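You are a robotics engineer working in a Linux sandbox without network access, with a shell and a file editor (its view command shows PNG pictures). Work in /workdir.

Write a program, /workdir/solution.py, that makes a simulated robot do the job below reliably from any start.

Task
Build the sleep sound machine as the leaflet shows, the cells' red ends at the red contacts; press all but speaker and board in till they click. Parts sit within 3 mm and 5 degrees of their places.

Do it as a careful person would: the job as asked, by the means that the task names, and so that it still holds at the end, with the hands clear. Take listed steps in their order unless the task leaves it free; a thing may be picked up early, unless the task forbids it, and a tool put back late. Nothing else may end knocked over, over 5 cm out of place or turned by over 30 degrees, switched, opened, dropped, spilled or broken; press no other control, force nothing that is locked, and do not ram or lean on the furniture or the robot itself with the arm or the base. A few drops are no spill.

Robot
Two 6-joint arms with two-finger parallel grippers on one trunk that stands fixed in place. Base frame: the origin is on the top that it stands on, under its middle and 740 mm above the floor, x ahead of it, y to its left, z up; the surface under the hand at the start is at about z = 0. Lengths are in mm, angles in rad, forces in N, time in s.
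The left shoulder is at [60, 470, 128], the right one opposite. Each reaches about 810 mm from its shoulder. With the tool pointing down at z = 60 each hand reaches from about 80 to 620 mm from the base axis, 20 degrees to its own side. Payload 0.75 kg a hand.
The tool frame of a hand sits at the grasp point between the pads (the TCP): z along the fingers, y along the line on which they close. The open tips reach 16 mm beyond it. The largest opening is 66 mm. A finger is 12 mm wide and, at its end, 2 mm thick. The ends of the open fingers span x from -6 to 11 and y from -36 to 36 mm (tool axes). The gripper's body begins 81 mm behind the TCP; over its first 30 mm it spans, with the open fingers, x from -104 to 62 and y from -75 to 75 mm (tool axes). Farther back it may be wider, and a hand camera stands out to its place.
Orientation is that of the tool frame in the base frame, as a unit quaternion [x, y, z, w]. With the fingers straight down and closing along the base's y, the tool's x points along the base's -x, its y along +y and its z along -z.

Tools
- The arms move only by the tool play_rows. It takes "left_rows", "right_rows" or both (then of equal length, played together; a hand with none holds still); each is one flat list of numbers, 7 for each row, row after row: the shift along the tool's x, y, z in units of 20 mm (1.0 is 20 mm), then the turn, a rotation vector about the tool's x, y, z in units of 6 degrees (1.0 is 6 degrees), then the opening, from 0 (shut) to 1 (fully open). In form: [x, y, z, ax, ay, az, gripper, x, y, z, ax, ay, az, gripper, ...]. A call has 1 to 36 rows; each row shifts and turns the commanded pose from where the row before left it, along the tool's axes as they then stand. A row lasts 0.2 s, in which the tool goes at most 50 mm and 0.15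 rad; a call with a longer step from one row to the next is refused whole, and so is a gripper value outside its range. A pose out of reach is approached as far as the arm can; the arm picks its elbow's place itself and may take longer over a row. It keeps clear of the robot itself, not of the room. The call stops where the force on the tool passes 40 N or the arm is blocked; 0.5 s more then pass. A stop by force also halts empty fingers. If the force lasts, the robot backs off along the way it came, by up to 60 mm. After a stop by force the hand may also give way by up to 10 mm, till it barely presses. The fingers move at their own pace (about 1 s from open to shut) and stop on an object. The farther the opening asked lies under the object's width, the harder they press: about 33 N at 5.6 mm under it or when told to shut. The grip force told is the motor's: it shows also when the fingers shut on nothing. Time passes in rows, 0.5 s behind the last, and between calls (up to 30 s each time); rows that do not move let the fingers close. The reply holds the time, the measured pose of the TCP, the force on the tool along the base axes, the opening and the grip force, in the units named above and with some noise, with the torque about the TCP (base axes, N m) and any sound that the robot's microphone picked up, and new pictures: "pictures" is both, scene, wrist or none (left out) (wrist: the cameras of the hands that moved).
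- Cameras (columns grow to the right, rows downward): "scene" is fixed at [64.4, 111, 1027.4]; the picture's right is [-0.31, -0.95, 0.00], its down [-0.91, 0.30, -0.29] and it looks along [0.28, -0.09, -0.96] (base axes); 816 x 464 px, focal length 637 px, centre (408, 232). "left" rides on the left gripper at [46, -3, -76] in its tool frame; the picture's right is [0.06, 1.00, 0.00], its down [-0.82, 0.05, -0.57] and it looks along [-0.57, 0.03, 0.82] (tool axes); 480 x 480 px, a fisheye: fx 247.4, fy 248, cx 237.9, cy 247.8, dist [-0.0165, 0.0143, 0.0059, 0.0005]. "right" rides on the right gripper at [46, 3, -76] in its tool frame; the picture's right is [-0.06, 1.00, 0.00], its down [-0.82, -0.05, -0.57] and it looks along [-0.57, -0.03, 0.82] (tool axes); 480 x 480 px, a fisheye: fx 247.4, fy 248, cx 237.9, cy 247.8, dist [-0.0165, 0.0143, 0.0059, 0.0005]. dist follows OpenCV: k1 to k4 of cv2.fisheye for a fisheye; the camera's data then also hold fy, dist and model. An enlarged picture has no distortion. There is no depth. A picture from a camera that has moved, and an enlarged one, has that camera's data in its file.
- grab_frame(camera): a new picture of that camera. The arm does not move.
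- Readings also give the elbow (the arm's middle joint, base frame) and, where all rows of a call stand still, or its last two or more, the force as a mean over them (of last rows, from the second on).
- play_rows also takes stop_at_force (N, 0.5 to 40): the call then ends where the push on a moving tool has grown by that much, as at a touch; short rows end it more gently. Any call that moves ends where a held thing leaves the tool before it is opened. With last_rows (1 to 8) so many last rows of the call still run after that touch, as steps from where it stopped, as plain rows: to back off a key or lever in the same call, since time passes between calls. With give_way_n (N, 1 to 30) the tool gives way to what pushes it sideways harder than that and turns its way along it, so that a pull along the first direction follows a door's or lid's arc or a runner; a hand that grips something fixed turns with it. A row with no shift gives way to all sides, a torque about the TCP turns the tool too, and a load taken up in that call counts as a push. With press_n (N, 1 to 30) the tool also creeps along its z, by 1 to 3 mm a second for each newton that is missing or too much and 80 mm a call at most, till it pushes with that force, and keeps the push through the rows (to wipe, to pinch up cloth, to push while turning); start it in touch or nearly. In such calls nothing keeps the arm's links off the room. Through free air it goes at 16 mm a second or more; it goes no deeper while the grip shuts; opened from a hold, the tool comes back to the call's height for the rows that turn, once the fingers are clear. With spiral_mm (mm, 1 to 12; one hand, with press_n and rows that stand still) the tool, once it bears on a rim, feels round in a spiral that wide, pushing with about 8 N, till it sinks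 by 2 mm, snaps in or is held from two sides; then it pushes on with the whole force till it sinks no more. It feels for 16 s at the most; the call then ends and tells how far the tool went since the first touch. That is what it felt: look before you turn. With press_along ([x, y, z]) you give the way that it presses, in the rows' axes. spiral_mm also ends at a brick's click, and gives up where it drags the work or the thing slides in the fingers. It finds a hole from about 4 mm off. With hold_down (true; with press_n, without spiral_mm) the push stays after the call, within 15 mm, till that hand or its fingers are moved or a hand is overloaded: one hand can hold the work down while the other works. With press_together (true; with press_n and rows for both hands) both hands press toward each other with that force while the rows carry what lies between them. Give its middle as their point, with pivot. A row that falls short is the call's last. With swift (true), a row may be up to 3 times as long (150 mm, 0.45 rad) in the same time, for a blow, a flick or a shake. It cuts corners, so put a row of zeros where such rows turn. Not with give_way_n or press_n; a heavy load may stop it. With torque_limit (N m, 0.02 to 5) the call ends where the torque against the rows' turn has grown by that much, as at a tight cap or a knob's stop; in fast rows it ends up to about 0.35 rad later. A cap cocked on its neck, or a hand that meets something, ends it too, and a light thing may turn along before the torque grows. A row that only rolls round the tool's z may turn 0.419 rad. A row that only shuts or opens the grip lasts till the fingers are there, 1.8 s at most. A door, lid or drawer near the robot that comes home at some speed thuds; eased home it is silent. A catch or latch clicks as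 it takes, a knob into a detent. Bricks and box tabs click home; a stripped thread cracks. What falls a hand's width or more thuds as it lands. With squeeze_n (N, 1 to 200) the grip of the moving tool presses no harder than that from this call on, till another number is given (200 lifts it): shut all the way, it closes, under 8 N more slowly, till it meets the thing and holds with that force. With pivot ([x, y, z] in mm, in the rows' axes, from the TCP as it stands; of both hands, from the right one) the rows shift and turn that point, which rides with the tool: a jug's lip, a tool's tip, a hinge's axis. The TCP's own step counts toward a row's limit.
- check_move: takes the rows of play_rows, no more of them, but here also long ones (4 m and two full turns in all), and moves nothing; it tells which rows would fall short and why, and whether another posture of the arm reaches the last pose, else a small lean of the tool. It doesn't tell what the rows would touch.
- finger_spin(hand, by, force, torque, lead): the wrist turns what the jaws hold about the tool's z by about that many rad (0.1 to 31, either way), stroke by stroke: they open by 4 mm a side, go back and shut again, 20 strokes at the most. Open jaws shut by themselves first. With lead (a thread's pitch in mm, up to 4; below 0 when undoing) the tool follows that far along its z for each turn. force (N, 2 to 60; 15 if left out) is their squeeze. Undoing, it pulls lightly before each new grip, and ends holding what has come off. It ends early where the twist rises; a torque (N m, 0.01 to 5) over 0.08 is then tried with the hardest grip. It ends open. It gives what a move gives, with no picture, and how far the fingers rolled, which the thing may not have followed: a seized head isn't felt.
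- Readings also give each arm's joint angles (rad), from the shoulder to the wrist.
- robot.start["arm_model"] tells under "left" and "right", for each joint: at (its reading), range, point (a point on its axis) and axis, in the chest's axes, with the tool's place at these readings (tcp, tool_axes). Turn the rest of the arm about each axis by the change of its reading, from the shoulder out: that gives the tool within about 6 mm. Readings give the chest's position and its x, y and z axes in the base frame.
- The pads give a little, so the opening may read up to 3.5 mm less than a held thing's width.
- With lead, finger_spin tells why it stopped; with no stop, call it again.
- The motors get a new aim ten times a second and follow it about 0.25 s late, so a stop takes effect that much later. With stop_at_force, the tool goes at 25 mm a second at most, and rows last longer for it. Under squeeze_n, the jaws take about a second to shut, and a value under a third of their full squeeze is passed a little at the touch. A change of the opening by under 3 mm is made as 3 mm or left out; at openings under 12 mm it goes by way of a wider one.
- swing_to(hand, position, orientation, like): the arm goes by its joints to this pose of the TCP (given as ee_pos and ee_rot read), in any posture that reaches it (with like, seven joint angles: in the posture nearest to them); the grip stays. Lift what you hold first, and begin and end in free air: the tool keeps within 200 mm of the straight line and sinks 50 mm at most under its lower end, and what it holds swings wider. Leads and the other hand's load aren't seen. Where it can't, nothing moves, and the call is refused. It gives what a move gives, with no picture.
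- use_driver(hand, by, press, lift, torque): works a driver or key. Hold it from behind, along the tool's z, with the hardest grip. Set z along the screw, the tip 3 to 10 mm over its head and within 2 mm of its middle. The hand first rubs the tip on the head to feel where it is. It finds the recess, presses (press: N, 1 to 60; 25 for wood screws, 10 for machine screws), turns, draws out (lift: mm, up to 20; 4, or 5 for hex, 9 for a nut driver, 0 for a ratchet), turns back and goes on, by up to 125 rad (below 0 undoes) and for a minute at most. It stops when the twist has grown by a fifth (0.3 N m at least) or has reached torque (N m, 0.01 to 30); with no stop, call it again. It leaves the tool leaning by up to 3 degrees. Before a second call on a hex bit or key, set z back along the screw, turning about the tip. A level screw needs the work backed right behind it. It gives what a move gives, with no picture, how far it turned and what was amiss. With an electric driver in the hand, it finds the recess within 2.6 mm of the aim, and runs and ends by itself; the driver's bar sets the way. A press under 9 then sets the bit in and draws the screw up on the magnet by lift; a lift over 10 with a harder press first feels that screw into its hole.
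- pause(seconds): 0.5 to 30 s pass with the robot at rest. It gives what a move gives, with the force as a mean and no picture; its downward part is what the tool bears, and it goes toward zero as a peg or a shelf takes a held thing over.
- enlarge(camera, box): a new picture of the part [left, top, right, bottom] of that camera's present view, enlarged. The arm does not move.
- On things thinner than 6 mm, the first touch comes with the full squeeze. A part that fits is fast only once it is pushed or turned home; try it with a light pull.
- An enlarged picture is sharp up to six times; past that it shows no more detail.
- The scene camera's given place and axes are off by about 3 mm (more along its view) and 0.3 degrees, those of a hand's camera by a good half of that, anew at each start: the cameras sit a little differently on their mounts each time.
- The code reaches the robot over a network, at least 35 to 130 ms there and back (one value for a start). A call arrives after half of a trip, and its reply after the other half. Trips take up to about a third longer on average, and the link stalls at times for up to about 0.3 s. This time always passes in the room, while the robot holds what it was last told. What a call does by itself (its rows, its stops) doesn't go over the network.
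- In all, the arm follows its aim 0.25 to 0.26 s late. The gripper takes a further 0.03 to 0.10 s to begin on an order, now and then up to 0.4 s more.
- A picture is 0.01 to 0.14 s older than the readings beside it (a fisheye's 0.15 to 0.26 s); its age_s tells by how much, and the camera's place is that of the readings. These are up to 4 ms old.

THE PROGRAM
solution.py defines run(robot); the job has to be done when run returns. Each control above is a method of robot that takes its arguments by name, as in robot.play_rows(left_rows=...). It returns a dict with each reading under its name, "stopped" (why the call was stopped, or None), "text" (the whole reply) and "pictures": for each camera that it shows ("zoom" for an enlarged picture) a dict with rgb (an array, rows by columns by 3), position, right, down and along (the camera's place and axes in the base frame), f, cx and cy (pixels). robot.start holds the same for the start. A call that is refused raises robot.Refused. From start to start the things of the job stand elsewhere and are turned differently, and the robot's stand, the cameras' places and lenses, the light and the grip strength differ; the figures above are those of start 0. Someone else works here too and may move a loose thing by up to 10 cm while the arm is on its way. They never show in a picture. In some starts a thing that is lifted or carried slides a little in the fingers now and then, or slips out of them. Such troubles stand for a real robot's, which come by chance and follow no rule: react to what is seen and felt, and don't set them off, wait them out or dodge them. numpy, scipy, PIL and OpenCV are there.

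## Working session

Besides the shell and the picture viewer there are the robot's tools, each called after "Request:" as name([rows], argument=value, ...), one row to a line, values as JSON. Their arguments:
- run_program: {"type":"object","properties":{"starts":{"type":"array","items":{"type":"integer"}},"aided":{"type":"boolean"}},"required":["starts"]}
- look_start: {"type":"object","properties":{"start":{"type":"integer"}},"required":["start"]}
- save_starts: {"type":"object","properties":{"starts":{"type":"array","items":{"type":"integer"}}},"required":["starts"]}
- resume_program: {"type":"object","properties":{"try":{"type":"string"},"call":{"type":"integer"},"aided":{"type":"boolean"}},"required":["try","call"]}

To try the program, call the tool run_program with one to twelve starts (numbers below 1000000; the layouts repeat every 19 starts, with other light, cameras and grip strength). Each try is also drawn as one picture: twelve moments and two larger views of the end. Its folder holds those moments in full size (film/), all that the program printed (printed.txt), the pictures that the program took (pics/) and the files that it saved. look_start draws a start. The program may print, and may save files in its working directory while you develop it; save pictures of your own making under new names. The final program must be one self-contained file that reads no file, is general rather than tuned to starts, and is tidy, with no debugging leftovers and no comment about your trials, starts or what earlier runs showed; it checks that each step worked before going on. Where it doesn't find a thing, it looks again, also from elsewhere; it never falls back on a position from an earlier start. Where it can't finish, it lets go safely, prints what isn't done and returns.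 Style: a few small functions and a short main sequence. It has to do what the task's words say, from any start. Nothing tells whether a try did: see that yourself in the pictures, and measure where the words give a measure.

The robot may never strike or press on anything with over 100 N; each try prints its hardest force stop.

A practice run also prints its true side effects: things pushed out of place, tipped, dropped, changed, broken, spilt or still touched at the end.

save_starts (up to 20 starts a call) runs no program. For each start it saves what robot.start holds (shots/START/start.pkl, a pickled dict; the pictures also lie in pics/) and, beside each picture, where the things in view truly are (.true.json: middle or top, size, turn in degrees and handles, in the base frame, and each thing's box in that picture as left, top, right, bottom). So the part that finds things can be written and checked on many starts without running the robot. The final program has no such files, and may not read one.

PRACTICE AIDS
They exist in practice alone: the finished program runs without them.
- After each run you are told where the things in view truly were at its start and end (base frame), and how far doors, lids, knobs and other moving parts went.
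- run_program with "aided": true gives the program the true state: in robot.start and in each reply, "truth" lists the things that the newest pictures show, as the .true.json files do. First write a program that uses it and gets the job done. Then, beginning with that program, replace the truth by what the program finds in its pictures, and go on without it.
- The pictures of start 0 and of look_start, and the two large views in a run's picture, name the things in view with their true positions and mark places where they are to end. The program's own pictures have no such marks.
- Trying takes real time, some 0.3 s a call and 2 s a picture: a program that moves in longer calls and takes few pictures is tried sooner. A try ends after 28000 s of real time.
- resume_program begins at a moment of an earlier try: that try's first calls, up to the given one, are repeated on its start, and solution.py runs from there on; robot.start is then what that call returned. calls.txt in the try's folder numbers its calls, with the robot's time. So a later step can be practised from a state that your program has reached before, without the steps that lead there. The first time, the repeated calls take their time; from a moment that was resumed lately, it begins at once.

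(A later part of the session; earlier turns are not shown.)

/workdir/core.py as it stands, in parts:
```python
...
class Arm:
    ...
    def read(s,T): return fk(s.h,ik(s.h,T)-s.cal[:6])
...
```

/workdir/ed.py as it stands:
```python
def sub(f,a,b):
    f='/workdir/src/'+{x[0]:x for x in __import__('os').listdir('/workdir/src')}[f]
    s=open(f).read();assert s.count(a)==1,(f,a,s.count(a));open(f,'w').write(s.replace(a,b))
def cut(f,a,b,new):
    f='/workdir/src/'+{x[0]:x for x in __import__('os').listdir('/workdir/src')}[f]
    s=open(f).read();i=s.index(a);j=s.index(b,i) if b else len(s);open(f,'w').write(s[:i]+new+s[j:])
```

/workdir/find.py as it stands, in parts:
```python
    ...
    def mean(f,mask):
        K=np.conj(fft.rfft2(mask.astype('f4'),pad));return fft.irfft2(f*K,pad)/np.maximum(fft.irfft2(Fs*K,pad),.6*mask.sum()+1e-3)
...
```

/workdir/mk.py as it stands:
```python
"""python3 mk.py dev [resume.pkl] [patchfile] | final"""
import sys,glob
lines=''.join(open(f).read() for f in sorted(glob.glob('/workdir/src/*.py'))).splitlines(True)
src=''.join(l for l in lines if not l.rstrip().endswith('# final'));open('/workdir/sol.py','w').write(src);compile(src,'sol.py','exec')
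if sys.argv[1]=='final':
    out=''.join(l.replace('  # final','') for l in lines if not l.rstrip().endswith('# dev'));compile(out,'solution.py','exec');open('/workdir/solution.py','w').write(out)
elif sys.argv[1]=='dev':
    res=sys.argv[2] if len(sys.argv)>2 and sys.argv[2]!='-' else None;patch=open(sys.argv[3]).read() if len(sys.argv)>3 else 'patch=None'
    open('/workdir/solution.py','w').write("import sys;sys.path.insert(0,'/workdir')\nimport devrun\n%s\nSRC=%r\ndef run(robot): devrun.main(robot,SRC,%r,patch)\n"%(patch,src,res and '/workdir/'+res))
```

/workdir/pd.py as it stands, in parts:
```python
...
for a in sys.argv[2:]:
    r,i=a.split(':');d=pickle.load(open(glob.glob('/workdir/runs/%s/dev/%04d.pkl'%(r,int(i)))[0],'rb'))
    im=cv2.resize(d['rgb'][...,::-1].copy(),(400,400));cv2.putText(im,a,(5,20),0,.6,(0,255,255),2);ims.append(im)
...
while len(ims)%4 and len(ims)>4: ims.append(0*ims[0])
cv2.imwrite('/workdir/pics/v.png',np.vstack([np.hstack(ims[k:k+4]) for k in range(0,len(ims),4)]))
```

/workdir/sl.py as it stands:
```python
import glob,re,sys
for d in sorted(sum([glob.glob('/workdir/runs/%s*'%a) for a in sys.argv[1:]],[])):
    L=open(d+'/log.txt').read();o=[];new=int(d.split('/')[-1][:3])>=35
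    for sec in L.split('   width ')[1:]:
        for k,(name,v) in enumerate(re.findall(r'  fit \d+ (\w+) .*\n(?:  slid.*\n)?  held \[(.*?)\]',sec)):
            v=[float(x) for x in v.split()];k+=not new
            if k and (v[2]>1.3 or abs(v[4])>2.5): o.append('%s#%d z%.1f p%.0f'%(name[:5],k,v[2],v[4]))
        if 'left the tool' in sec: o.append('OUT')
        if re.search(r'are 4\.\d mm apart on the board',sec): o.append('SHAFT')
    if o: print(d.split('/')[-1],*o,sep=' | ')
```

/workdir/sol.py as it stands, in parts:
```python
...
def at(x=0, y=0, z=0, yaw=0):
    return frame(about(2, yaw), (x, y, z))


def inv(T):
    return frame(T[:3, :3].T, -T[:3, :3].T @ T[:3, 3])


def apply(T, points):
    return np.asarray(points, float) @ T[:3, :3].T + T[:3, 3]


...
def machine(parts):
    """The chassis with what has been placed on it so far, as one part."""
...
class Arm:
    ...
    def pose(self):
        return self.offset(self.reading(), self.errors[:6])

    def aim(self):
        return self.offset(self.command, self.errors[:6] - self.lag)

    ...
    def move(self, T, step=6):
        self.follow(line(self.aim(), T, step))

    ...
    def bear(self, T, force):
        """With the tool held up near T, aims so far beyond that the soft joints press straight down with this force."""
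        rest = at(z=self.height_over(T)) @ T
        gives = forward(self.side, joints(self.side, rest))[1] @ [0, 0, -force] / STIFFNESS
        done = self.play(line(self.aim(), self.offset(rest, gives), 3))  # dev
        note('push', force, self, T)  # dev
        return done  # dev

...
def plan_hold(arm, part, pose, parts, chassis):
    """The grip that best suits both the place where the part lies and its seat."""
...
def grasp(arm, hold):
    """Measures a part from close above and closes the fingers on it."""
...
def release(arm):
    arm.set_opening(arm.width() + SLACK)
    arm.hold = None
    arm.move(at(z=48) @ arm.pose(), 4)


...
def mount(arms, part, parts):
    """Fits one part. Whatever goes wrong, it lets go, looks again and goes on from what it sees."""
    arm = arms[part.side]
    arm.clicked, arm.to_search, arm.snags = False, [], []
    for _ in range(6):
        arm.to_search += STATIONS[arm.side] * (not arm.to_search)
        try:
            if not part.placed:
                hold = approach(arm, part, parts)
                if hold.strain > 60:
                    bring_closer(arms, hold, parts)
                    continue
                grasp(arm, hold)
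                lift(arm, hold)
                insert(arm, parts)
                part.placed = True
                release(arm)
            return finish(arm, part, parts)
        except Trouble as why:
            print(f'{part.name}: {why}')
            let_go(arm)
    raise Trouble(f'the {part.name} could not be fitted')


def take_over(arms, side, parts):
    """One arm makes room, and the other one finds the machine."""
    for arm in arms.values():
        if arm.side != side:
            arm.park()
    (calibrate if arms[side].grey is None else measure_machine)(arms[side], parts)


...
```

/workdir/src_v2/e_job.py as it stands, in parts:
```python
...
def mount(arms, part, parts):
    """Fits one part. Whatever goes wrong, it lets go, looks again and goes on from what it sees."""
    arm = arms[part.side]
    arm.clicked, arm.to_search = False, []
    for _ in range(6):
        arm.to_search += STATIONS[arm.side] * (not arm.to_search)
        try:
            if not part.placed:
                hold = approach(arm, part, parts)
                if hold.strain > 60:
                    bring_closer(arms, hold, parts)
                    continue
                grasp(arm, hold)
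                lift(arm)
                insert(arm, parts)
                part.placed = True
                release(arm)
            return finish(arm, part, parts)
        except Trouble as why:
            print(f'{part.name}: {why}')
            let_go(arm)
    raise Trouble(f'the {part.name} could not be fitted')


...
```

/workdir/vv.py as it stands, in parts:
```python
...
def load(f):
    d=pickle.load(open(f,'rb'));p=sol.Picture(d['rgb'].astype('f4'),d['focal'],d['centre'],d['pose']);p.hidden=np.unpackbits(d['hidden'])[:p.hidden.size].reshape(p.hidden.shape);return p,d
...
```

Request:
run_program(starts=[125,126,127,128,129,130,131,132,133,134,135,136])

```text
start 125: the program ran to its end; ended at 861 s after 390 calls; force stops 0; side effects: none; picture: runs/046_start125/film.png
truly, at the start (base frame, mm): sound machine chassis middle [289.0, -12.0, 17.0], turned 22.0 degrees; small speaker middle [288.0, 216.0, 19.0], turned -88.0 degrees; circuit board middle [302.0, 393.0, 21.0], turned -178.0 degrees; lithium cell middle [261.0, 320.0, 11.0], turned -88.0 degrees; lithium cell middle [306.0, 322.0, 11.0], turned 92.0 degrees; sound machine cover middle [381.0, -235.0, 25.0], turned -100.0 degrees; speaker grille middle [290.0, -163.0, 12.0], turned -100.0 degrees; sound cartridge middle [306.0, -282.0, 23.0], turned -100.0 degrees; power button middle [309.0, -227.0, 11.0], turned -100.0 degrees; control knob middle [260.0, -213.0, 12.0], turned -100.0 degrees; control knob middle [214.0, -297.0, 12.0], turned 132.0 degrees; cover tray middle [324.0, -225.0, 6.0], turned -100.0 degrees; cell tray middle [334.0, 270.0, 7.0], turned -88.0 degrees; leaflet middle [576.0, -47.0, 133.0], turned -92.0 degrees
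truly, at the end (base frame, mm): sound machine chassis middle [290.0, -12.0, 17.0], turned 22.0 degrees; small speaker middle [244.0, -31.0, 25.0], turned -111.0 degrees; circuit board middle [316.0, -3.0, 41.0], turned 22.0 degrees; lithium cell middle [311.0, 10.0, 17.0], turned 22.0 degrees; lithium cell middle [321.0, -14.0, 17.0], turned 22.0 degrees; sound machine cover middle [290.0, -12.0, 27.0], turned 21.0 degrees; speaker grille middle [244.0, -30.0, 49.0], turned -93.0 degrees; sound cartridge middle [320.0, 15.0, 48.0], turned 22.0 degrees; power button middle [283.0, -15.0, 51.0], turned -94.0 degrees; control knob middle [346.0, -2.0, 52.0], turned 130.0 degrees; control knob middle [312.0, -15.0, 52.0], turned -141.0 degrees; cell tray middle [334.0, 270.0, 7.0], turned -88.0 degrees; cover tray middle [321.0, -228.0, 6.0], turned -101.0 degrees

start 126: the program ran to its end; ended at 904 s after 384 calls; force stops 0; side effects: none; picture: runs/046_start126/film.png
truly, at the start (base frame, mm): sound machine chassis middle [359.0, -14.0, 17.0], turned -8.0 degrees; small speaker middle [284.0, 202.0, 19.0], turned -84.0 degrees; circuit board middle [382.0, 270.0, 28.0], turned -57.0 degrees; lithium cell middle [251.0, 304.0, 11.0], turned -84.0 degrees; lithium cell middle [296.0, 309.0, 11.0], turned 96.0 degrees; sound machine cover middle [378.0, -265.0, 25.0], turned -90.0 degrees; speaker grille middle [275.0, -210.0, 12.0], turned -90.0 degrees; sound cartridge middle [312.0, -325.0, 23.0], turned -90.0 degrees; power button middle [305.0, -270.0, 11.0], turned -90.0 degrees; control knob middle [255.0, -265.0, 12.0], turned -90.0 degrees; control knob middle [180.0, -330.0, 8.0], turned -178.0 degrees; cover tray middle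 [320.0, -265.0, 6.0], turned -90.0 degrees; leaflet middle [577.0, -91.0, 133.0], turned -93.0 degrees; cell tray middle [327.0, 259.0, 7.0], turned -84.0 degrees
truly, at the end (base frame, mm): sound machine chassis middle [356.0, -14.0, 17.0], turned -9.0 degrees; small speaker middle [307.0, -6.0, 25.0], turned 152.0 degrees; circuit board middle [383.0, -18.0, 41.0], turned -9.0 degrees; lithium cell middle [386.0, -5.0, 17.0], turned -9.0 degrees; lithium cell middle [382.0, -31.0, 17.0], turned -9.0 degrees; sound machine cover middle [356.0, -14.0, 27.0], turned -9.0 degrees; speaker grille middle [307.0, -6.0, 49.0], turned -69.0 degrees; sound cartridge middle [395.0, -5.0, 48.0], turned -9.0 degrees; power button middle [349.0, -13.0, 51.0], turned 125.0 degrees; control knob middle [410.0, -33.0, 52.0], turned 79.0 degrees; control knob middle [374.0, -27.0, 52.0], turned -37.0 degrees; cover tray middle [318.0, -267.0, 6.0], turned -91.0 degrees; cell tray middle [327.0, 259.0, 7.0], turned -84.0 degrees; leaflet middle [577.0, -91.0, 133.0], turned -93.0 degrees

start 127: the program ran to its end; ended at 884 s after 391 calls; force stops 0; side effects: none; picture: runs/046_start127/film.png
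truly, at the start (base frame, mm): sound machine chassis middle [273.0, 74.0, 17.0], turned 26.0 degrees; small speaker middle [243.0, 244.0, 19.0], turned -85.0 degrees; circuit board middle [315.0, 335.0, 28.0], turned -100.0 degrees; lithium cell middle [212.0, 347.0, 11.0], turned -85.0 degrees; lithium cell middle [257.0, 350.0, 11.0], turned 95.0 degrees; sound machine cover middle [338.0, -207.0, 25.0], turned -91.0 degrees; speaker grille middle [236.0, -150.0, 12.0], turned -91.0 degrees; sound cartridge middle [270.0, -265.0, 23.0], turned -91.0 degrees; power button middle [265.0, -210.0, 11.0], turned -91.0 degrees; control knob middle [215.0, -204.0, 12.0], turned -91.0 degrees; control knob middle [77.0, -312.0, 8.0], turned -13.0 degrees; leaflet middle [525.0, -7.0, 133.0], turned -88.0 degrees; cover tray middle [280.0, -206.0, 6.0], turned -91.0 degrees; cell tray middle [286.0, 300.0, 7.0], turned -85.0 degrees
truly, at the end (base frame, mm): sound machine chassis middle [268.0, 75.0, 17.0], turned 29.0 degrees; small speaker middle [225.0, 51.0, 25.0], turned -101.0 degrees; circuit board middle [292.0, 89.0, 41.0], turned 30.0 degrees; lithium cell middle [287.0, 100.0, 17.0], turned 29.0 degrees; lithium cell middle [299.0, 77.0, 17.0], turned 30.0 degrees; sound machine cover middle [268.0, 75.0, 27.0], turned 29.0 degrees; speaker grille middle [225.0, 51.0, 49.0], turned 74.0 degrees; sound cartridge middle [293.0, 107.0, 48.0], turned 29.0 degrees; power button middle [262.0, 72.0, 51.0], turned -93.0 degrees; control knob middle [290.0, 76.0, 52.0], turned 76.0 degrees; control knob middle [322.0, 94.0, 52.0], turned 119.0 degrees; cell tray middle [286.0, 300.0, 7.0], turned -85.0 degrees; cover tray middle [278.0, -208.0, 6.0], turned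 -92.0 degrees

start 128: the program ran to its end; ended at 869 s after 394 calls; force stops 0; side effects: none; picture: runs/046_start128/film.png
truly, at the start (base frame, mm): sound machine chassis middle [333.0, 17.0, 17.0], turned -91.0 degrees; small speaker middle [290.0, 240.0, 19.0], turned -83.0 degrees; circuit board middle [396.0, 290.0, 26.0], turned -168.0 degrees; lithium cell middle [255.0, 341.0, 11.0], turned -83.0 degrees; lithium cell middle [299.0, 347.0, 11.0], turned 97.0 degrees; sound machine cover middle [380.0, -233.0, 25.0], turned -97.0 degrees; speaker grille middle [284.0, -166.0, 12.0], turned -97.0 degrees; sound cartridge middle [307.0, -285.0, 23.0], turned -97.0 degrees; power button middle [307.0, -229.0, 11.0], turned -97.0 degrees; control knob middle [258.0, -219.0, 12.0], turned -97.0 degrees; control knob middle [222.0, -300.0, 12.0], turned 64.0 degrees; cell tray middle [331.0, 297.0, 7.0], turned -83.0 degrees; cover tray middle [322.0, -226.0, 6.0], turned -97.0 degrees; leaflet middle [585.0, 24.0, 133.0], turned -87.0 degrees
truly, at the end (base frame, mm): sound machine chassis middle [333.0, 16.0, 17.0], turned -90.0 degrees; small speaker middle [333.0, 66.0, 25.0], turned -98.0 degrees; circuit board middle [333.0, -13.0, 41.0], turned -90.0 degrees; lithium cell middle [346.0, -12.0, 17.0], turned -90.0 degrees; lithium cell middle [320.0, -12.0, 17.0], turned -90.0 degrees; sound machine cover middle [333.0, 16.0, 27.0], turned -90.0 degrees; speaker grille middle [333.0, 66.0, 49.0], turned -96.0 degrees; sound cartridge middle [348.0, -23.0, 48.0], turned 90.0 degrees; power button middle [333.0, 22.0, 51.0], turned 77.0 degrees; control knob middle [323.0, -41.0, 52.0], turned -97.0 degrees; control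 knob middle [323.0, -5.0, 52.0], turned -175.0 degrees; cell tray middle [331.0, 297.0, 7.0], turned -83.0 degrees; cover tray middle [319.0, -229.0, 6.0], turned -97.0 degrees

start 129: the program ran to its end; ended at 835 s after 386 calls; force stops 0; side effects: none; picture: runs/046_start129/film.png
truly, at the start (base frame, mm): sound machine chassis middle [245.0, 51.0, 17.0], turned 3.0 degrees; small speaker middle [222.0, 249.0, 19.0], turned -84.0 degrees; circuit board middle [344.0, 248.0, 22.0], turned -70.0 degrees; lithium cell middle [189.0, 352.0, 11.0], turned -84.0 degrees; lithium cell middle [234.0, 356.0, 11.0], turned 96.0 degrees; sound machine cover middle [337.0, -196.0, 25.0], turned -90.0 degrees; speaker grille middle [233.0, -142.0, 12.0], turned -90.0 degrees; sound cartridge middle [271.0, -256.0, 23.0], turned -90.0 degrees; power button middle [264.0, -202.0, 11.0], turned -90.0 degrees; control knob middle [214.0, -197.0, 12.0], turned -90.0 degrees; control knob middle [84.0, -256.0, 8.0], turned -31.0 degrees; cover tray middle [279.0, -196.0, 6.0], turned -90.0 degrees; cell tray middle [264.0, 306.0, 7.0], turned -84.0 degrees; leaflet middle [547.0, 94.0, 133.0], turned -88.0 degrees
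truly, at the end (base frame, mm): sound machine chassis middle [244.0, 53.0, 17.0], turned 4.0 degrees; small speaker middle [195.0, 49.0, 25.0], turned -97.0 degrees; circuit board middle [272.0, 54.0, 41.0], turned 4.0 degrees; lithium cell middle [271.0, 68.0, 17.0], turned 4.0 degrees; lithium cell middle [273.0, 42.0, 17.0], turned 4.0 degrees; sound machine cover middle [244.0, 53.0, 27.0], turned 4.0 degrees; speaker grille middle [194.0, 49.0, 49.0], turned 34.0 degrees; sound cartridge middle [280.0, 70.0, 48.0], turned -176.0 degrees; power button middle [237.0, 52.0, 51.0], turned 64.0 degrees; control knob middle [264.0, 44.0, 52.0], turned -72.0 degrees; control knob middle [300.0, 46.0, 52.0], turned -177.0 degrees; cell tray middle [264.0, 306.0, 7.0], turned -84.0 degrees; cover tray middle [277.0, -198.0, 6.0], turned -90.0 degrees; leaflet middle [547.0, 94.0, 133.0], turned -88.0 degrees

start 130: the program ran to its end; ended at 868 s after 382 calls; force stops 0; side effects: none; picture: runs/046_start130/film.png
truly, at the start (base frame, mm): sound machine chassis middle [329.0, -18.0, 17.0], turned -25.0 degrees; small speaker middle [287.0, 175.0, 19.0], turned -88.0 degrees; circuit board middle [359.0, 188.0, 23.0], turned 103.0 degrees; lithium cell middle [261.0, 279.0, 11.0], turned -88.0 degrees; lithium cell middle [306.0, 280.0, 11.0], turned 92.0 degrees; sound machine cover middle [386.0, -241.0, 25.0], turned -88.0 degrees; speaker grille middle [281.0, -189.0, 12.0], turned -88.0 degrees; sound cartridge middle [322.0, -303.0, 23.0], turned -88.0 degrees; power button middle [313.0, -248.0, 11.0], turned -88.0 degrees; control knob middle [263.0, -245.0, 12.0], turned -88.0 degrees; control knob middle [61.0, -309.0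, 8.0], turned -109.0 degrees; cover tray middle [328.0, -243.0, 6.0], turned -88.0 degrees; leaflet middle [586.0, -87.0, 133.0], turned -95.0 degrees; cell tray middle [333.0, 228.0, 7.0], turned -88.0 degrees
truly, at the end (base frame, mm): sound machine chassis middle [329.0, -20.0, 17.0], turned -25.0 degrees; small speaker middle [283.0, 1.0, 25.0], turned -113.0 degrees; circuit board middle [354.0, -32.0, 41.0], turned -25.0 degrees; lithium cell middle [359.0, -20.0, 17.0], turned -26.0 degrees; lithium cell middle [348.0, -43.0, 17.0], turned -24.0 degrees; sound machine cover middle [329.0, -20.0, 27.0], turned -25.0 degrees; speaker grille middle [283.0, 2.0, 49.0], turned -54.0 degrees; sound cartridge middle [369.0, -22.0, 48.0], turned -25.0 degrees; power button middle [322.0, -17.0, 51.0], turned -70.0 degrees; control knob middle [343.0, -37.0, 52.0], turned -55.0 degrees; control knob middle [375.0, -53.0, 52.0], turned 62.0 degrees; cover tray middle [324.0, -246.0, 6.0], turned -89.0 degrees; cell tray middle [333.0, 228.0, 7.0], turned -88.0 degrees; leaflet middle [586.0, -87.0, 133.0], turned -95.0 degrees

start 131: the program ran to its end; ended at 854 s after 376 calls; force stops 0; side effects: none; picture: runs/046_start131/film.png
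truly, at the start (base frame, mm): sound machine chassis middle [276.0, 13.0, 17.0], turned -160.0 degrees; small speaker middle [224.0, 254.0, 19.0], turned -97.0 degrees; circuit board middle [288.0, 175.0, 23.0], turned 74.0 degrees; lithium cell middle [216.0, 361.0, 11.0], turned -97.0 degrees; lithium cell middle [261.0, 355.0, 11.0], turned 83.0 degrees; sound machine cover middle [328.0, -215.0, 25.0], turned -90.0 degrees; speaker grille middle [225.0, -160.0, 12.0], turned -90.0 degrees; sound cartridge middle [262.0, -275.0, 23.0], turned -90.0 degrees; power button middle [255.0, -220.0, 11.0], turned -90.0 degrees; control knob middle [205.0, -215.0, 12.0], turned -90.0 degrees; control knob middle [179.0, -254.0, 12.0], turned -56.0 degrees; cell tray middle [279.0, 299.0, 7.0], turned -97.0 degrees; cover tray middle [270.0, -215.0, 6.0], turned -90.0 degrees; leaflet middle [528.0, -74.0, 133.0], turned -93.0 degrees
truly, at the end (base frame, mm): sound machine chassis middle [273.0, 15.0, 17.0], turned -161.0 degrees; small speaker middle [320.0, 32.0, 25.0], turned -91.0 degrees; circuit board middle [247.0, 6.0, 41.0], turned -161.0 degrees; lithium cell middle [251.0, -6.0, 17.0], turned -161.0 degrees; lithium cell middle [242.0, 18.0, 17.0], turned -161.0 degrees; sound machine cover middle [273.0, 15.0, 27.0], turned -161.0 degrees; speaker grille middle [320.0, 31.0, 49.0], turned 49.0 degrees; sound cartridge middle [242.0, -12.0, 48.0], turned 20.0 degrees; power button middle [280.0, 18.0, 51.0], turned -26.0 degrees; control knob middle [217.0, 6.0, 52.0], turned -41.0 degrees; control knob middle [251.0, 18.0, 52.0], turned -173.0 degrees; cell tray middle [278.0, 300.0, 7.0], turned -97.0 degrees; cover tray middle [268.0, -217.0, 6.0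], turned -91.0 degrees; leaflet middle [528.0, -74.0, 133.0], turned -93.0 degrees

start 132: the program ran to its end; ended at 879 s after 393 calls; force stops 0; side effects: none; picture: runs/046_start132/film.png
truly, at the start (base frame, mm): sound machine chassis middle [299.0, 7.0, 17.0], turned -44.0 degrees; small speaker middle [228.0, 220.0, 19.0], turned -86.0 degrees; circuit board middle [362.0, 176.0, 25.0], turned 160.0 degrees; lithium cell middle [198.0, 323.0, 11.0], turned -86.0 degrees; lithium cell middle [243.0, 327.0, 11.0], turned 94.0 degrees; sound machine cover middle [333.0, -198.0, 25.0], turned -89.0 degrees; speaker grille middle [229.0, -144.0, 12.0], turned -89.0 degrees; sound cartridge middle [268.0, -259.0, 23.0], turned -89.0 degrees; power button middle [260.0, -204.0, 11.0], turned -89.0 degrees; control knob middle [210.0, -199.0, 12.0], turned -89.0 degrees; control knob middle [107.0, -328.0, 8.0], turned 82.0 degrees; leaflet middle [542.0, 3.0, 133.0], turned -92.0 degrees; cover tray middle [275.0, -199.0, 6.0], turned -89.0 degrees; cell tray middle [272.0, 275.0, 7.0], turned -86.0 degrees
truly, at the end (base frame, mm): sound machine chassis middle [299.0, 7.0, 17.0], turned -45.0 degrees; small speaker middle [263.0, 42.0, 25.0], turned -86.0 degrees; circuit board middle [318.0, -13.0, 41.0], turned -45.0 degrees; lithium cell middle [328.0, -3.0, 17.0], turned -45.0 degrees; lithium cell middle [309.0, -22.0, 17.0], turned -45.0 degrees; sound machine cover middle [299.0, 7.0, 27.0], turned -44.0 degrees; speaker grille middle [263.0, 42.0, 49.0], turned 76.0 degrees; sound cartridge middle [336.0, -9.0, 48.0], turned -44.0 degrees; power button middle [293.0, 12.0, 51.0], turned 1.0 degrees; control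 knob middle [305.0, -14.0, 52.0], turned -87.0 degrees; control knob middle [331.0, -40.0, 52.0], turned -68.0 degrees; cell tray middle [272.0, 275.0, 7.0], turned -86.0 degrees; cover tray middle [272.0, -202.0, 6.0], turned -90.0 degrees

start 133: the program ran to its end; ended at 1086 s after 444 calls; force stops 0; side effects: none; picture: runs/046_start133/film.png
truly, at the start (base frame, mm): sound machine chassis middle [357.0, 25.0, 17.0], turned 17.0 degrees; small speaker middle [273.0, 222.0, 19.0], turned -89.0 degrees; circuit board middle [371.0, 354.0, 25.0], turned 169.0 degrees; lithium cell middle [248.0, 327.0, 11.0], turned -89.0 degrees; lithium cell middle [293.0, 328.0, 11.0], turned 91.0 degrees; sound machine cover middle [389.0, -260.0, 25.0], turned -96.0 degrees; speaker grille middle [292.0, -195.0, 12.0], turned -96.0 degrees; sound cartridge middle [318.0, -313.0, 23.0], turned -96.0 degrees; power button middle [316.0, -258.0, 11.0], turned -96.0 degrees; control knob middle [267.0, -248.0, 12.0], turned -96.0 degrees; control knob middle [166.0, -340.0, 8.0], turned -150.0 degrees; cover tray middle [332.0, -254.0, 6.0], turned -96.0 degrees; cell tray middle [319.0, 276.0, 7.0], turned -89.0 degrees; leaflet middle [584.0, 38.0, 133.0], turned -95.0 degrees
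truly, at the end (base frame, mm): sound machine chassis middle [323.0, 82.0, 17.0], turned 19.0 degrees; small speaker middle [275.0, 66.0, 25.0], turned -99.0 degrees; circuit board middle [349.0, 92.0, 41.0], turned 19.0 degrees; lithium cell middle [345.0, 103.0, 17.0], turned 19.0 degrees; lithium cell middle [353.0, 79.0, 17.0], turned 19.0 degrees; sound machine cover middle [323.0, 82.0, 27.0], turned 19.0 degrees; speaker grille middle [275.0, 66.0, 49.0], turned 133.0 degrees; sound cartridge middle [353.0, 109.0, 48.0], turned 19.0 degrees; power button middle [316.0, 80.0, 51.0], turned 58.0 degrees; control knob middle [379.0, 91.0, 52.0], turned 74.0 degrees; control knob middle [345.0, 80.0, 52.0], turned 20.0 degrees; cell tray middle [319.0, 276.0, 7.0], turned -89.0 degrees; cover tray middle [329.0, -257.0, 6.0], turned -96.0 degrees

start 134: the program ran to its end; ended at 875 s after 412 calls; force stops 0; side effects: none; picture: runs/046_start134/film.png
truly, at the start (base frame, mm): sound machine chassis middle [230.0, 22.0, 17.0], turned 168.0 degrees; small speaker middle [222.0, 233.0, 19.0], turned -90.0 degrees; circuit board middle [350.0, 190.0, 25.0], turned 140.0 degrees; lithium cell middle [200.0, 338.0, 11.0], turned -90.0 degrees; lithium cell middle [245.0, 338.0, 11.0], turned 90.0 degrees; sound machine cover middle [334.0, -208.0, 25.0], turned -86.0 degrees; speaker grille middle [228.0, -160.0, 12.0], turned -86.0 degrees; sound cartridge middle [272.0, -272.0, 23.0], turned -86.0 degrees; power button middle [262.0, -218.0, 11.0], turned -86.0 degrees; control knob middle [212.0, -216.0, 12.0], turned -86.0 degrees; control knob middle [-6.0, -233.0, 8.0], turned -46.0 degrees; cover tray middle [276.0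, -212.0, 6.0], turned -86.0 degrees; leaflet middle [526.0, 63.0, 133.0], turned -92.0 degrees; cell tray middle [270.0, 285.0, 7.0], turned -90.0 degrees
truly, at the end (base frame, mm): sound machine chassis middle [230.0, 21.0, 17.0], turned 167.0 degrees; small speaker middle [278.0, 9.0, 25.0], turned -88.0 degrees; circuit board middle [202.0, 26.0, 41.0], turned 167.0 degrees; lithium cell middle [199.0, 14.0, 17.0], turned 167.0 degrees; lithium cell middle [205.0, 39.0, 17.0], turned 167.0 degrees; sound machine cover middle [230.0, 21.0, 27.0], turned 167.0 degrees; speaker grille middle [278.0, 10.0, 49.0], turned -69.0 degrees; sound cartridge middle [189.0, 14.0, 48.0], turned -13.0 degrees; power button middle [236.0, 18.0, 51.0], turned -55.0 degrees; control knob middle [212.0, 34.0, 52.0], turned 51.0 degrees; control knob middle [177.0, 42.0, 52.0], turned 167.0 degrees; cell tray middle [270.0, 285.0, 7.0], turned -90.0 degrees; cover tray middle [273.0, -214.0, 6.0], turned -87.0 degrees; leaflet middle [526.0, 63.0, 133.0], turned -92.0 degrees

start 135: the program ran to its end; ended at 907 s after 404 calls; force stops 0; side effects: none; picture: runs/046_start135/film.png
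truly, at the start (base frame, mm): sound machine chassis middle [258.0, -24.0, 17.0], turned -89.0 degrees; small speaker middle [189.0, 190.0, 19.0], turned -88.0 degrees; circuit board middle [158.0, 345.0, 25.0], turned 170.0 degrees; lithium cell middle [163.0, 293.0, 11.0], turned -88.0 degrees; lithium cell middle [208.0, 296.0, 11.0], turned 92.0 degrees; sound machine cover middle [278.0, -265.0, 25.0], turned -90.0 degrees; speaker grille middle [175.0, -210.0, 12.0], turned -90.0 degrees; sound cartridge middle [212.0, -325.0, 23.0], turned -90.0 degrees; power button middle [205.0, -270.0, 11.0], turned -90.0 degrees; control knob middle [155.0, -265.0, 12.0], turned -90.0 degrees; control knob middle [70.0, -295.0, 8.0], turned 86.0 degrees; leaflet middle [501.0, -41.0, 133.0], turned -90.0 degrees; cover tray middle [220.0, -265.0, 6.0], turned -90.0 degrees; cell tray middle [235.0, 244.0, 7.0], turned -88.0 degrees
truly, at the end (base frame, mm): sound machine chassis middle [259.0, -24.0, 17.0], turned -88.0 degrees; small speaker middle [257.0, 26.0, 25.0], turned -86.0 degrees; circuit board middle [260.0, -52.0, 41.0], turned -87.0 degrees; lithium cell middle [273.0, -51.0, 17.0], turned -88.0 degrees; lithium cell middle [247.0, -52.0, 17.0], turned -89.0 degrees; sound machine cover middle [259.0, -24.0, 27.0], turned -88.0 degrees; speaker grille middle [257.0, 26.0, 49.0], turned -43.0 degrees; sound cartridge middle [276.0, -61.0, 48.0], turned -87.0 degrees; power button middle [258.0, -17.0, 51.0], turned -82.0 degrees; control knob middle [250.0, -44.0, 52.0], turned -135.0 degrees; control knob middle [251.0, -80.0, 52.0], turned 56.0 degrees; cover tray middle [221.0, -266.0, 6.0], turned -90.0 degrees; cell tray middle [235.0, 244.0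, 7.0], turned -88.0 degrees; leaflet middle [501.0, -41.0, 133.0], turned -90.0 degrees

start 136: the program ran to its end; ended at 964 s after 416 calls; force stops 0; side effects: none; picture: runs/046_start136/film.png
truly, at the start (base frame, mm): sound machine chassis middle [288.0, 6.0, 17.0], turned -46.0 degrees; small speaker middle [224.0, 241.0, 19.0], turned -94.0 degrees; circuit board middle [347.0, 197.0, 24.0], turned -38.0 degrees; lithium cell middle [209.0, 348.0, 11.0], turned -94.0 degrees; lithium cell middle [254.0, 345.0, 11.0], turned 86.0 degrees; sound machine cover middle [324.0, -234.0, 25.0], turned -104.0 degrees; speaker grille middle [237.0, -156.0, 12.0], turned -104.0 degrees; sound cartridge middle [246.0, -276.0, 23.0], turned -104.0 degrees; power button middle [252.0, -221.0, 11.0], turned -104.0 degrees; control knob middle [205.0, -205.0, 12.0], turned -104.0 degrees; control knob middle [163.0, -251.0, 12.0], turned -121.0 degrees; leaflet middle [533.0, 27.0, 133.0], turned -87.0 degrees; cover tray middle [268.0, -220.0, 6.0], turned -104.0 degrees; cell tray middle [275.0, 290.0, 7.0], turned -94.0 degrees
truly, at the end (base frame, mm): sound machine chassis middle [287.0, 6.0, 17.0], turned -47.0 degrees; small speaker middle [253.0, 43.0, 25.0], turned -95.0 degrees; circuit board middle [305.0, -14.0, 41.0], turned -47.0 degrees; lithium cell middle [315.0, -5.0, 17.0], turned -47.0 degrees; lithium cell middle [296.0, -23.0, 17.0], turned -47.0 degrees; sound machine cover middle [287.0, 6.0, 27.0], turned -47.0 degrees; speaker grille middle [253.0, 43.0, 49.0], turned 44.0 degrees; sound cartridge middle [324.0, -11.0, 48.0], turned 134.0 degrees; power button middle [282.0, 12.0, 51.0], turned -61.0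 degrees; control knob middle [293.0, -15.0, 52.0], turned -106.0 degrees; control knob middle [317.0, -41.0, 52.0], turned -3.0 degrees; cell tray middle [275.0, 290.0, 7.0], turned -94.0 degrees; cover tray middle [268.0, -230.0, 6.0], turned -106.0 degrees
```

```bash
cd /workdir; python3 s2.py 046 | cut -c1-330; python3 sl.py 046
```

```text
## 046_start125 END t 861 calls 390 BUILT
  0 c38 S[-0.5 0.8 0.8 t0 m0.25] S[-0.5 0.4 0.9 t0 m0.27]
  1 c89 !!cell: the cell is no longer under the hand
  8 c331 held[-6.5 0.1 -3.1 -0 -1 -0]0.68
## 046_start126 END t 904 calls 384 BUILT
## 046_start127 END t 884 calls 391 BUILT
  0 c38 S[-0.7 1.1 0.8 t1 m0.36]
  6 c260 S[-1.8 0.5 1.0 t3 m0.39]
## 046_start128 END t 869 calls 394 BUILT
  1 c89 !!cell: the fingers are 0.0 mm apart on the cell
  4 c202 held[-0.4 0.0 4.3 -0 1 -0]0.87
  9 c364 S[0.6 0.4 -1.7 t0 m0.70]
## 046_start129 END t 835 calls 386 BUILT
  0 c38 S[-0.1 0.5 -0.6 t1 m0.38]
## 046_start130 END t 868 calls 382 BUILT
## 046_start131 END t 854 calls 376 BUILT
## 046_start132 END t 879 calls 393 BUILT
  4 c190 held[-0.1 0.1 5.8 0 -0 0]0.72
  8 c320 S[0.1 -0.0 -1.2 t0 m0.34]
## 046_start133 END t 1086 calls 444 BUILT
  0 c56 S[-0.2 0.1 0.1 t1 m0.36] S[-0.2 0.0 0.1 t1 m0.34]
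## 046_start134 END t 875 calls 412 BUILT
  5 c229 SNAPf@32
## 046_start135 END t 906 calls 404 BUILT
  3 c170 held[-0.8 -0.3 0.8 8 -1 1]0.80 held[-0.7 -0.1 0.8 2 -10 -1]0.81 held[-0.4 -0.1 0.9 -0 -7 -2]0.92
## 046_start136 END t 964 calls 416 BUILT
  3 c167 (2.5,-0.4|7.1) (0.1,-0.1|0.6)
  8 c331 !!knob: the fingers are 23.9 mm apart on the knob S[-0.1 0.0 -0.8 t0 m0.38]
  9 c370 !!knob: the fingers are 25.3 mm apart on the knob [381] right hand out of reach, approached as far as the arm can: row 1 (row 1: the arm can't ta held[-2.8 -0.1 0.5 -1 -0 1]0.59
046_start126 | cell#3 z2.1 p3 | cartr#3 z2.0 p-0 | knob#2 z0.9 p-3
046_start127 | cell#3 z-1.9 p3 | knob#2 z2.0 p-1
046_start128 | cover#3 z4.3 p1 | butto#2 z2.0 p2
046_start132 | board#3 z0.4 p3 | cover#3 z5.8 p-0 | cartr#2 z1.5 p1 | cartr#3 z1.9 p1
046_start133 | board#2 z0.2 p3 | cartr#2 z2.0 p-1 | knob#2 z0.9 p-4
046_start135 | board#1 z0.8 p-10 | board#2 z0.9 p-7
```

```bash
cd /workdir; grep -nE "^cal|=====|slide|match .* chassis|plan" runs/046_start133/log.txt | cut -c1-170 | head -48 | awk 'NR<=16 || /slide|=====/'; echo; awk '/===== 9/{f=1} f' runs/046_start136/log.txt | cut -c1-330 | head -34; echo; awk '/===== 8/{f=1} f' runs/046_start125/log.txt | cut -c1-130 | head -20
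```

```text
1:  match 3 chassis 0.77+0.76 [358.1  26.   -2.4] 17
2:  match 3 chassis 0.33+0.36 [293.3 197.9  -9. ] -179
3:  match 5 chassis 0.73+0.82 [358.   24.3  -3.5] 17
4:  match 7 chassis 0.95+0.79 [356.2  23.1  -0.9] 17
5:  match 11 chassis 0.50+0.09 [338.   47.6   0.9] 146
6:  match 13 chassis 0.31+0.15 [337.7  63.9   2.3] -72
7:  match 15 chassis 0.54+0.09 [332.9 -20.2  -0.7] 3
8:  match 17 chassis 0.27+0.16 [324.7  63.9   2. ] 164
11:  match 21 chassis 0.80+0.89 [333.2 102.1  -1.9] 18
12:  match 21 chassis 0.41+0.33 [238.1  69.8   0.9] -162
13:  match 23 chassis 0.70+0.81 [333.3 100.2  -3.1] 18
14:  match 25 chassis 0.71+0.87 [331.9 100.3  -1.6] 18
15:  match 27 chassis 0.83+0.88 [332.7  99.8  -0. ] 18
24:cal [ 0.04  0.09 -0.38 -0.02  0.26] [ 1.54  1.35 -4.52] [-0.03  0.05  0.02] [333.    99.41] 17.7 rms [1.01 0.39 0.61 0.7  0.85 0.4  0.89 0.59 0.15 0.84]
25:  match 40 chassis 0.81+0.65 [331.5 100.1   1.7] 17
26:  match 40 chassis 0.37+0.19 [235.4  70.5   3.5] -163
40:===== 0 call 56 t 155
106:===== 1 call 108 t 287
173:===== 2 call 165 t 427
212:===== 3 call 191 t 484
251:===== 4 call 218 t 550
303:===== 5 call 254 t 638
345:===== 6 call 285 t 706

===== 9 call 370 t 858
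  match 372 knob 1.08+1.00 [ 160.8 -253.5    3.8] -0
  match 372 knob 0.21+0.37 [ 198.9 -112.8    4. ] -0
  survey (290, -230) [('knob', 161, -253)]
  plan knob 2.8 axis [-0.14  0.   -0.99] w 21.7
  match 374 knob 1.21+0.35 [ 161.2 -253.2    3.4] 0
  plan knob 2.8 axis [-0.14  0.   -0.99] w 21.7
  fit 376 knob 0.42 [-0.3   0.07  0.36 -0.    0.02  0.  ]
   settle [ 0.32 -0.39  0.25]
   settle [-0.47  0.    0.55]
   grasp [ 0.14  0.02 -0.47]
   width 25.3
knob: the fingers are 25.3 mm apart on the knob
   [381] right hand out of reach, approached as far as the arm can: row 1 (row 1: the arm can't take that pose from this posture; short by 0.0 mm and 0.07 rad)
  match 384 knob 1.03+0.74 [ 161.1 -253.7    4.1] -0
  match 384 knob 0.50+0.10 [ 133.9 -417.1    0. ] -0
  match 384 knob 0.18+0.28 [ 240.  -284.     4.3] -0
  survey [ 160.82 -253.5 ] [('knob', 161, -254)]
  plan knob 5.6 axis [ 0.28  0.   -0.96] w 21.7
  match 386 knob 1.05+0.48 [ 161.2 -253.7    3.5] 0
  plan knob 5.6 axis [ 0.28  0.   -0.96] w 21.7
  fit 388 knob 0.50 [-0.09 -0.24  0.45 -0.04 -0.04  0.  ]
   settle [-0.49 -3.   -4.66]
   settle [-0.08  0.41  0.73]
   grasp [ 0.17 -0.04  1.19]
   width 20.8
  fit 393 knob 0.08 [-0.62 -0.56 -0.03 -0.18 -0.09  0.02]
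  fit 393 knob 0.59 [ 0.04  0.03  0.01  0.63 -0.19 -0.08]
  slid 0.08 0.59 [-2.84 -0.14  0.49 -1.3  -0.04  1.07]
  held [-2.84 -0.14  0.49 -1.3  -0.04  1.07] 0.59
  fit 395 knob 0.73 [-0.01  0.04  0.01  0.21  0.09 -0.03]
  fit 395 knob 0.73 [-0.08 -0.01  0.09  0.16 -0.   -0.03]
  held [-0.01  0.   -0.01 -0.19  0.09  0.08] 0.73
  fit 397 chassis 0.81 [ 0.59  0.19  0.73 -0.03 -0.34 -0.06]

===== 8 call 331 t 736
  plan knob 5.2 axis [-0.14  0.   -0.99] w 21.7
  match 333 knob 0.89+0.46 [ 206.9 -296.6    2.8] 0
  match 333 knob 0.68+0.48 [ 204.8 -302.     4.2] -0
  plan knob 5.6 axis [-0.28  0.   -0.96] w 21.7
  fit 335 knob 0.53 [-0.71 -0.04  0.32 -0.02 -0.02  0.  ]
   settle [-0.14  1.6   2.47]
   settle [ 0.22  0.08 -0.43]
   grasp [-0.23 -0.28  1.4 ]
   width 20.4
  fit 340 knob 0.12 [-0.04  0.12 -0.35  0.05 -0.06  0.02]
  fit 340 knob 0.68 [ 0.25  0.03  0.48  0.28 -1.3   0.06]
  slid 0.12 0.68 [-6.55  0.11 -3.09 -0.49 -1.46 -0.44]
  held [-6.55  0.11 -3.09 -0.49 -1.46 -0.44] 0.68
  fit 342 knob 0.72 [ 0.17 -0.02 -0.21  0.1  -0.52  0.04]
  fit 342 knob 0.76 [-0.1   0.02 -1.67  0.11  0.22  0.  ]
  slid 0.72 0.76 [-1.22 -0.04  1.4   0.19 -6.46  0.36]
  held [-0.16 -0.04  0.25 -0.08 -0.52 -0.07] 0.72
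  fit 344 chassis 0.86 [ 0.05  0.6  -0.14  0.48 -0.42  0.22]
  fit 344 chassis 0.86 [ 0.   -0.01 -0.14  0.47 -0.42 -0.  ]
```

```bash
cd /workdir; grep -E "slide" runs/046_start133/log.txt; python3 - <<'E'
from ed import *
sub('e',"    arm.clicked, arm.to_search, arm.snags = False, [], []\n","    arm.clicked, arm.to_search = False, []\n")
E
cat > exp9.py <<'E'
def patch(s):
    def build(arms, parts):
        s.take_over(arms,'left',parts);h=arms['left']
        s.grasp(h, s.plan_hold(h, s.machine(parts), h.chassis, parts, h.chassis))
        h.move(s.at(-20,-72,2)@h.aim(),2);h.bear(h.pose(),4);s.release(h)
    s.build=build
E
python3 mk.py dev - exp9.py
```

```text
   slide [-6.43 -8.03 -0.29]
   slide [-4.53 -5.32 -0.29]
   slide [-2.54 -1.52 -0.09]
   slide [-2.44 -1.32 -0.08]
```

Request:
run_program(starts=[5], aided=true)

```text
start 5: the program ran to its end; ended at 89 s after 31 calls; force stops 0; side effects: none; picture: runs/047_start5/film.png
truly, at the start (base frame, mm): sound machine chassis middle [242.0, 107.0, 17.0], turned -15.0 degrees; small speaker middle [222.0, 237.0, 19.0], turned -93.0 degrees; circuit board middle [346.0, 226.0, 23.0], turned -36.0 degrees; lithium cell middle [204.0, 343.0, 11.0], turned -93.0 degrees; lithium cell middle [249.0, 341.0, 11.0], turned 87.0 degrees; sound machine cover middle [324.0, -195.0, 25.0], turned -95.0 degrees; speaker grille middle [226.0, -131.0, 12.0], turned -95.0 degrees; sound cartridge middle [254.0, -249.0, 23.0], turned -95.0 degrees; power button middle [251.0, -193.0, 11.0], turned -95.0 degrees; control knob middle [202.0, -184.0, 12.0], turned -95.0 degrees; control knob middle [76.0, -319.0, 8.0], turned 20.0 degrees; leaflet middle [527.0, -12.0, 133.0], turned -92.0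 degrees; cover tray middle [267.0, -190.0, 6.0], turned -95.0 degrees; cell tray middle [272.0, 287.0, 7.0], turned -93.0 degrees
truly, at the end (base frame, mm): sound machine chassis middle [225.0, 47.0, 17.0], turned -15.0 degrees; small speaker middle [222.0, 237.0, 19.0], turned -93.0 degrees; circuit board middle [346.0, 226.0, 23.0], turned -36.0 degrees; lithium cell middle [204.0, 343.0, 11.0], turned -93.0 degrees; lithium cell middle [249.0, 341.0, 11.0], turned 87.0 degrees; sound machine cover middle [324.0, -195.0, 25.0], turned -95.0 degrees; speaker grille middle [226.0, -131.0, 12.0], turned -95.0 degrees; sound cartridge middle [254.0, -249.0, 23.0], turned -95.0 degrees; power button middle [251.0, -193.0, 11.0], turned -95.0 degrees; control knob middle [202.0, -184.0, 12.0], turned -95.0 degrees; control knob middle [76.0, -319.0, 8.0], turned 20.0 degrees; cell tray middle [272.0, 287.0, 7.0], turned -93.0 degrees; cover tray middle [267.0, -190.0, 6.0], turned -95.0 degrees
```

```bash
cd /workdir; python3 mk.py sol; python3 - <<'E'
import glob,pickle,re,cv2,numpy as np,sol
from sol import *
ims=[]
for r,flip in ((125,0),(126,0),(127,0),(130,0),(128,180),(129,180),(131,180),(134,180)):
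    d=glob.glob('runs/046_start%d'%r)[0];L=open(d+'/log.txt').read()
    i=int(re.findall(r'  fit (\d+) knob .*\nSEATED',L)[-1]);p=pickle.load(open(d+'/dev/%04d.pkl'%i,'rb'))
    C=p['fits'][0][3];eye=(inv(C)@p['pose'])[:3,3]
    P=apply(inv(p['pose'])@C,[38,15,55]);u,v=p['centre']+p['focal']*P[:2]/P[2];h=int(32*p['focal']/P[2])
    im=cv2.resize(cv2.getRectSubPix(p['rgb'],(2*h,2*h),(float(u),float(v))),(300,300))[...,::-1].astype(float);im=np.clip(im*150/im.mean()*.7,0,255).astype('uint8').copy()
    cv2.putText(im,'%d flip%d eye y%+.0f'%(r,flip,eye[1]-15),(5,20),0,.6,(0,255,255),2);ims.append(im)
cv2.imwrite('pics/v.png',np.vstack([np.hstack(ims[:4]),np.hstack(ims[4:])]))
E
```

```text
(no output)
```

View /workdir/pics/v.png

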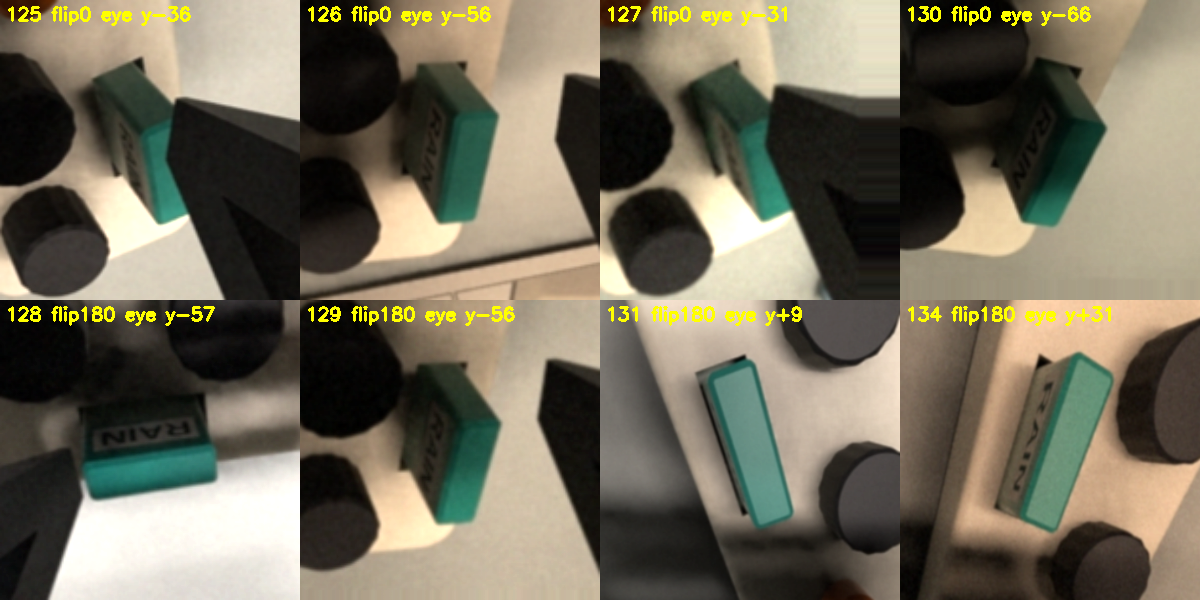

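```bash
cd /workdir; python3 mk.py final; cp solution.py cand_v3.py; awk 'length>120{print FNR": "length}' solution.py; grep -nE "note\(|# dev|# final|open\(|pickle|truth|/workdir" solution.py; diff cand_v2.py solution.py; python3 - <<'E'
import ast,re
s=open('/workdir/solution.py').read();t=ast.parse(s)
names=[n.name for n in ast.walk(t) if isinstance(n,(ast.FunctionDef,ast.ClassDef))]+[x.id for n in t.body if isinstance(n,ast.Assign) for tg in n.targets for x in ast.walk(tg) if isinstance(x,ast.Name)]+[a.asname or a.name for n in t.body if isinstance(n,(ast.Import,ast.ImportFrom)) for a in n.names]
print('unused:',[n for n in names if len(re.findall(r'\b%s\b'%n,s))<2], 'lines',s.count('\n'))
E
tail -38 solution.py
```

```text
699a700
>         self.opening = 0 if self.hold else OPEN
938c939
<     return match > .3
---
>     return match > .23
1084c1085
<     arm.clicked, arm.to_search, arm.snags = False, [], []
---
>     arm.clicked, arm.to_search = False, []
unused: [] lines 1134
                part.placed = True
                release(arm)
            return finish(arm, part, parts)
        except Trouble as why:
            print(f'{part.name}: {why}')
            let_go(arm)
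    raise Trouble(f'the {part.name} could not be fitted')


def take_over(arms, side, parts):
    """One arm makes room, and the other one finds the machine."""
    for arm in arms.values():
        if arm.side != side:
            arm.park()
    (calibrate if arms[side].grey is None else measure_machine)(arms[side], parts)


def build(arms, parts):
    take_over(arms, 'right', parts)
    take_over(arms, 'left', parts)
    for part in parts:
        if part.shape is COVER:
            take_over(arms, 'right', parts)
        mount(arms, part, parts)


def run(robot):
    parts, arms = parts_in_order(), {side: Arm(robot, side) for side in SIDES}
    try:
        build(arms, parts)
        print('The sleep sound machine is built.')
    except (Trouble, robot.Refused) as why:
        print(f'Stopped: {why}. Not fitted:', ', '.join(part.name for part in parts if not part.home))
    for arm in arms.values():
        with suppress(Trouble, robot.Refused):
            if arm.hold:
                let_go(arm)
            arm.park()
```

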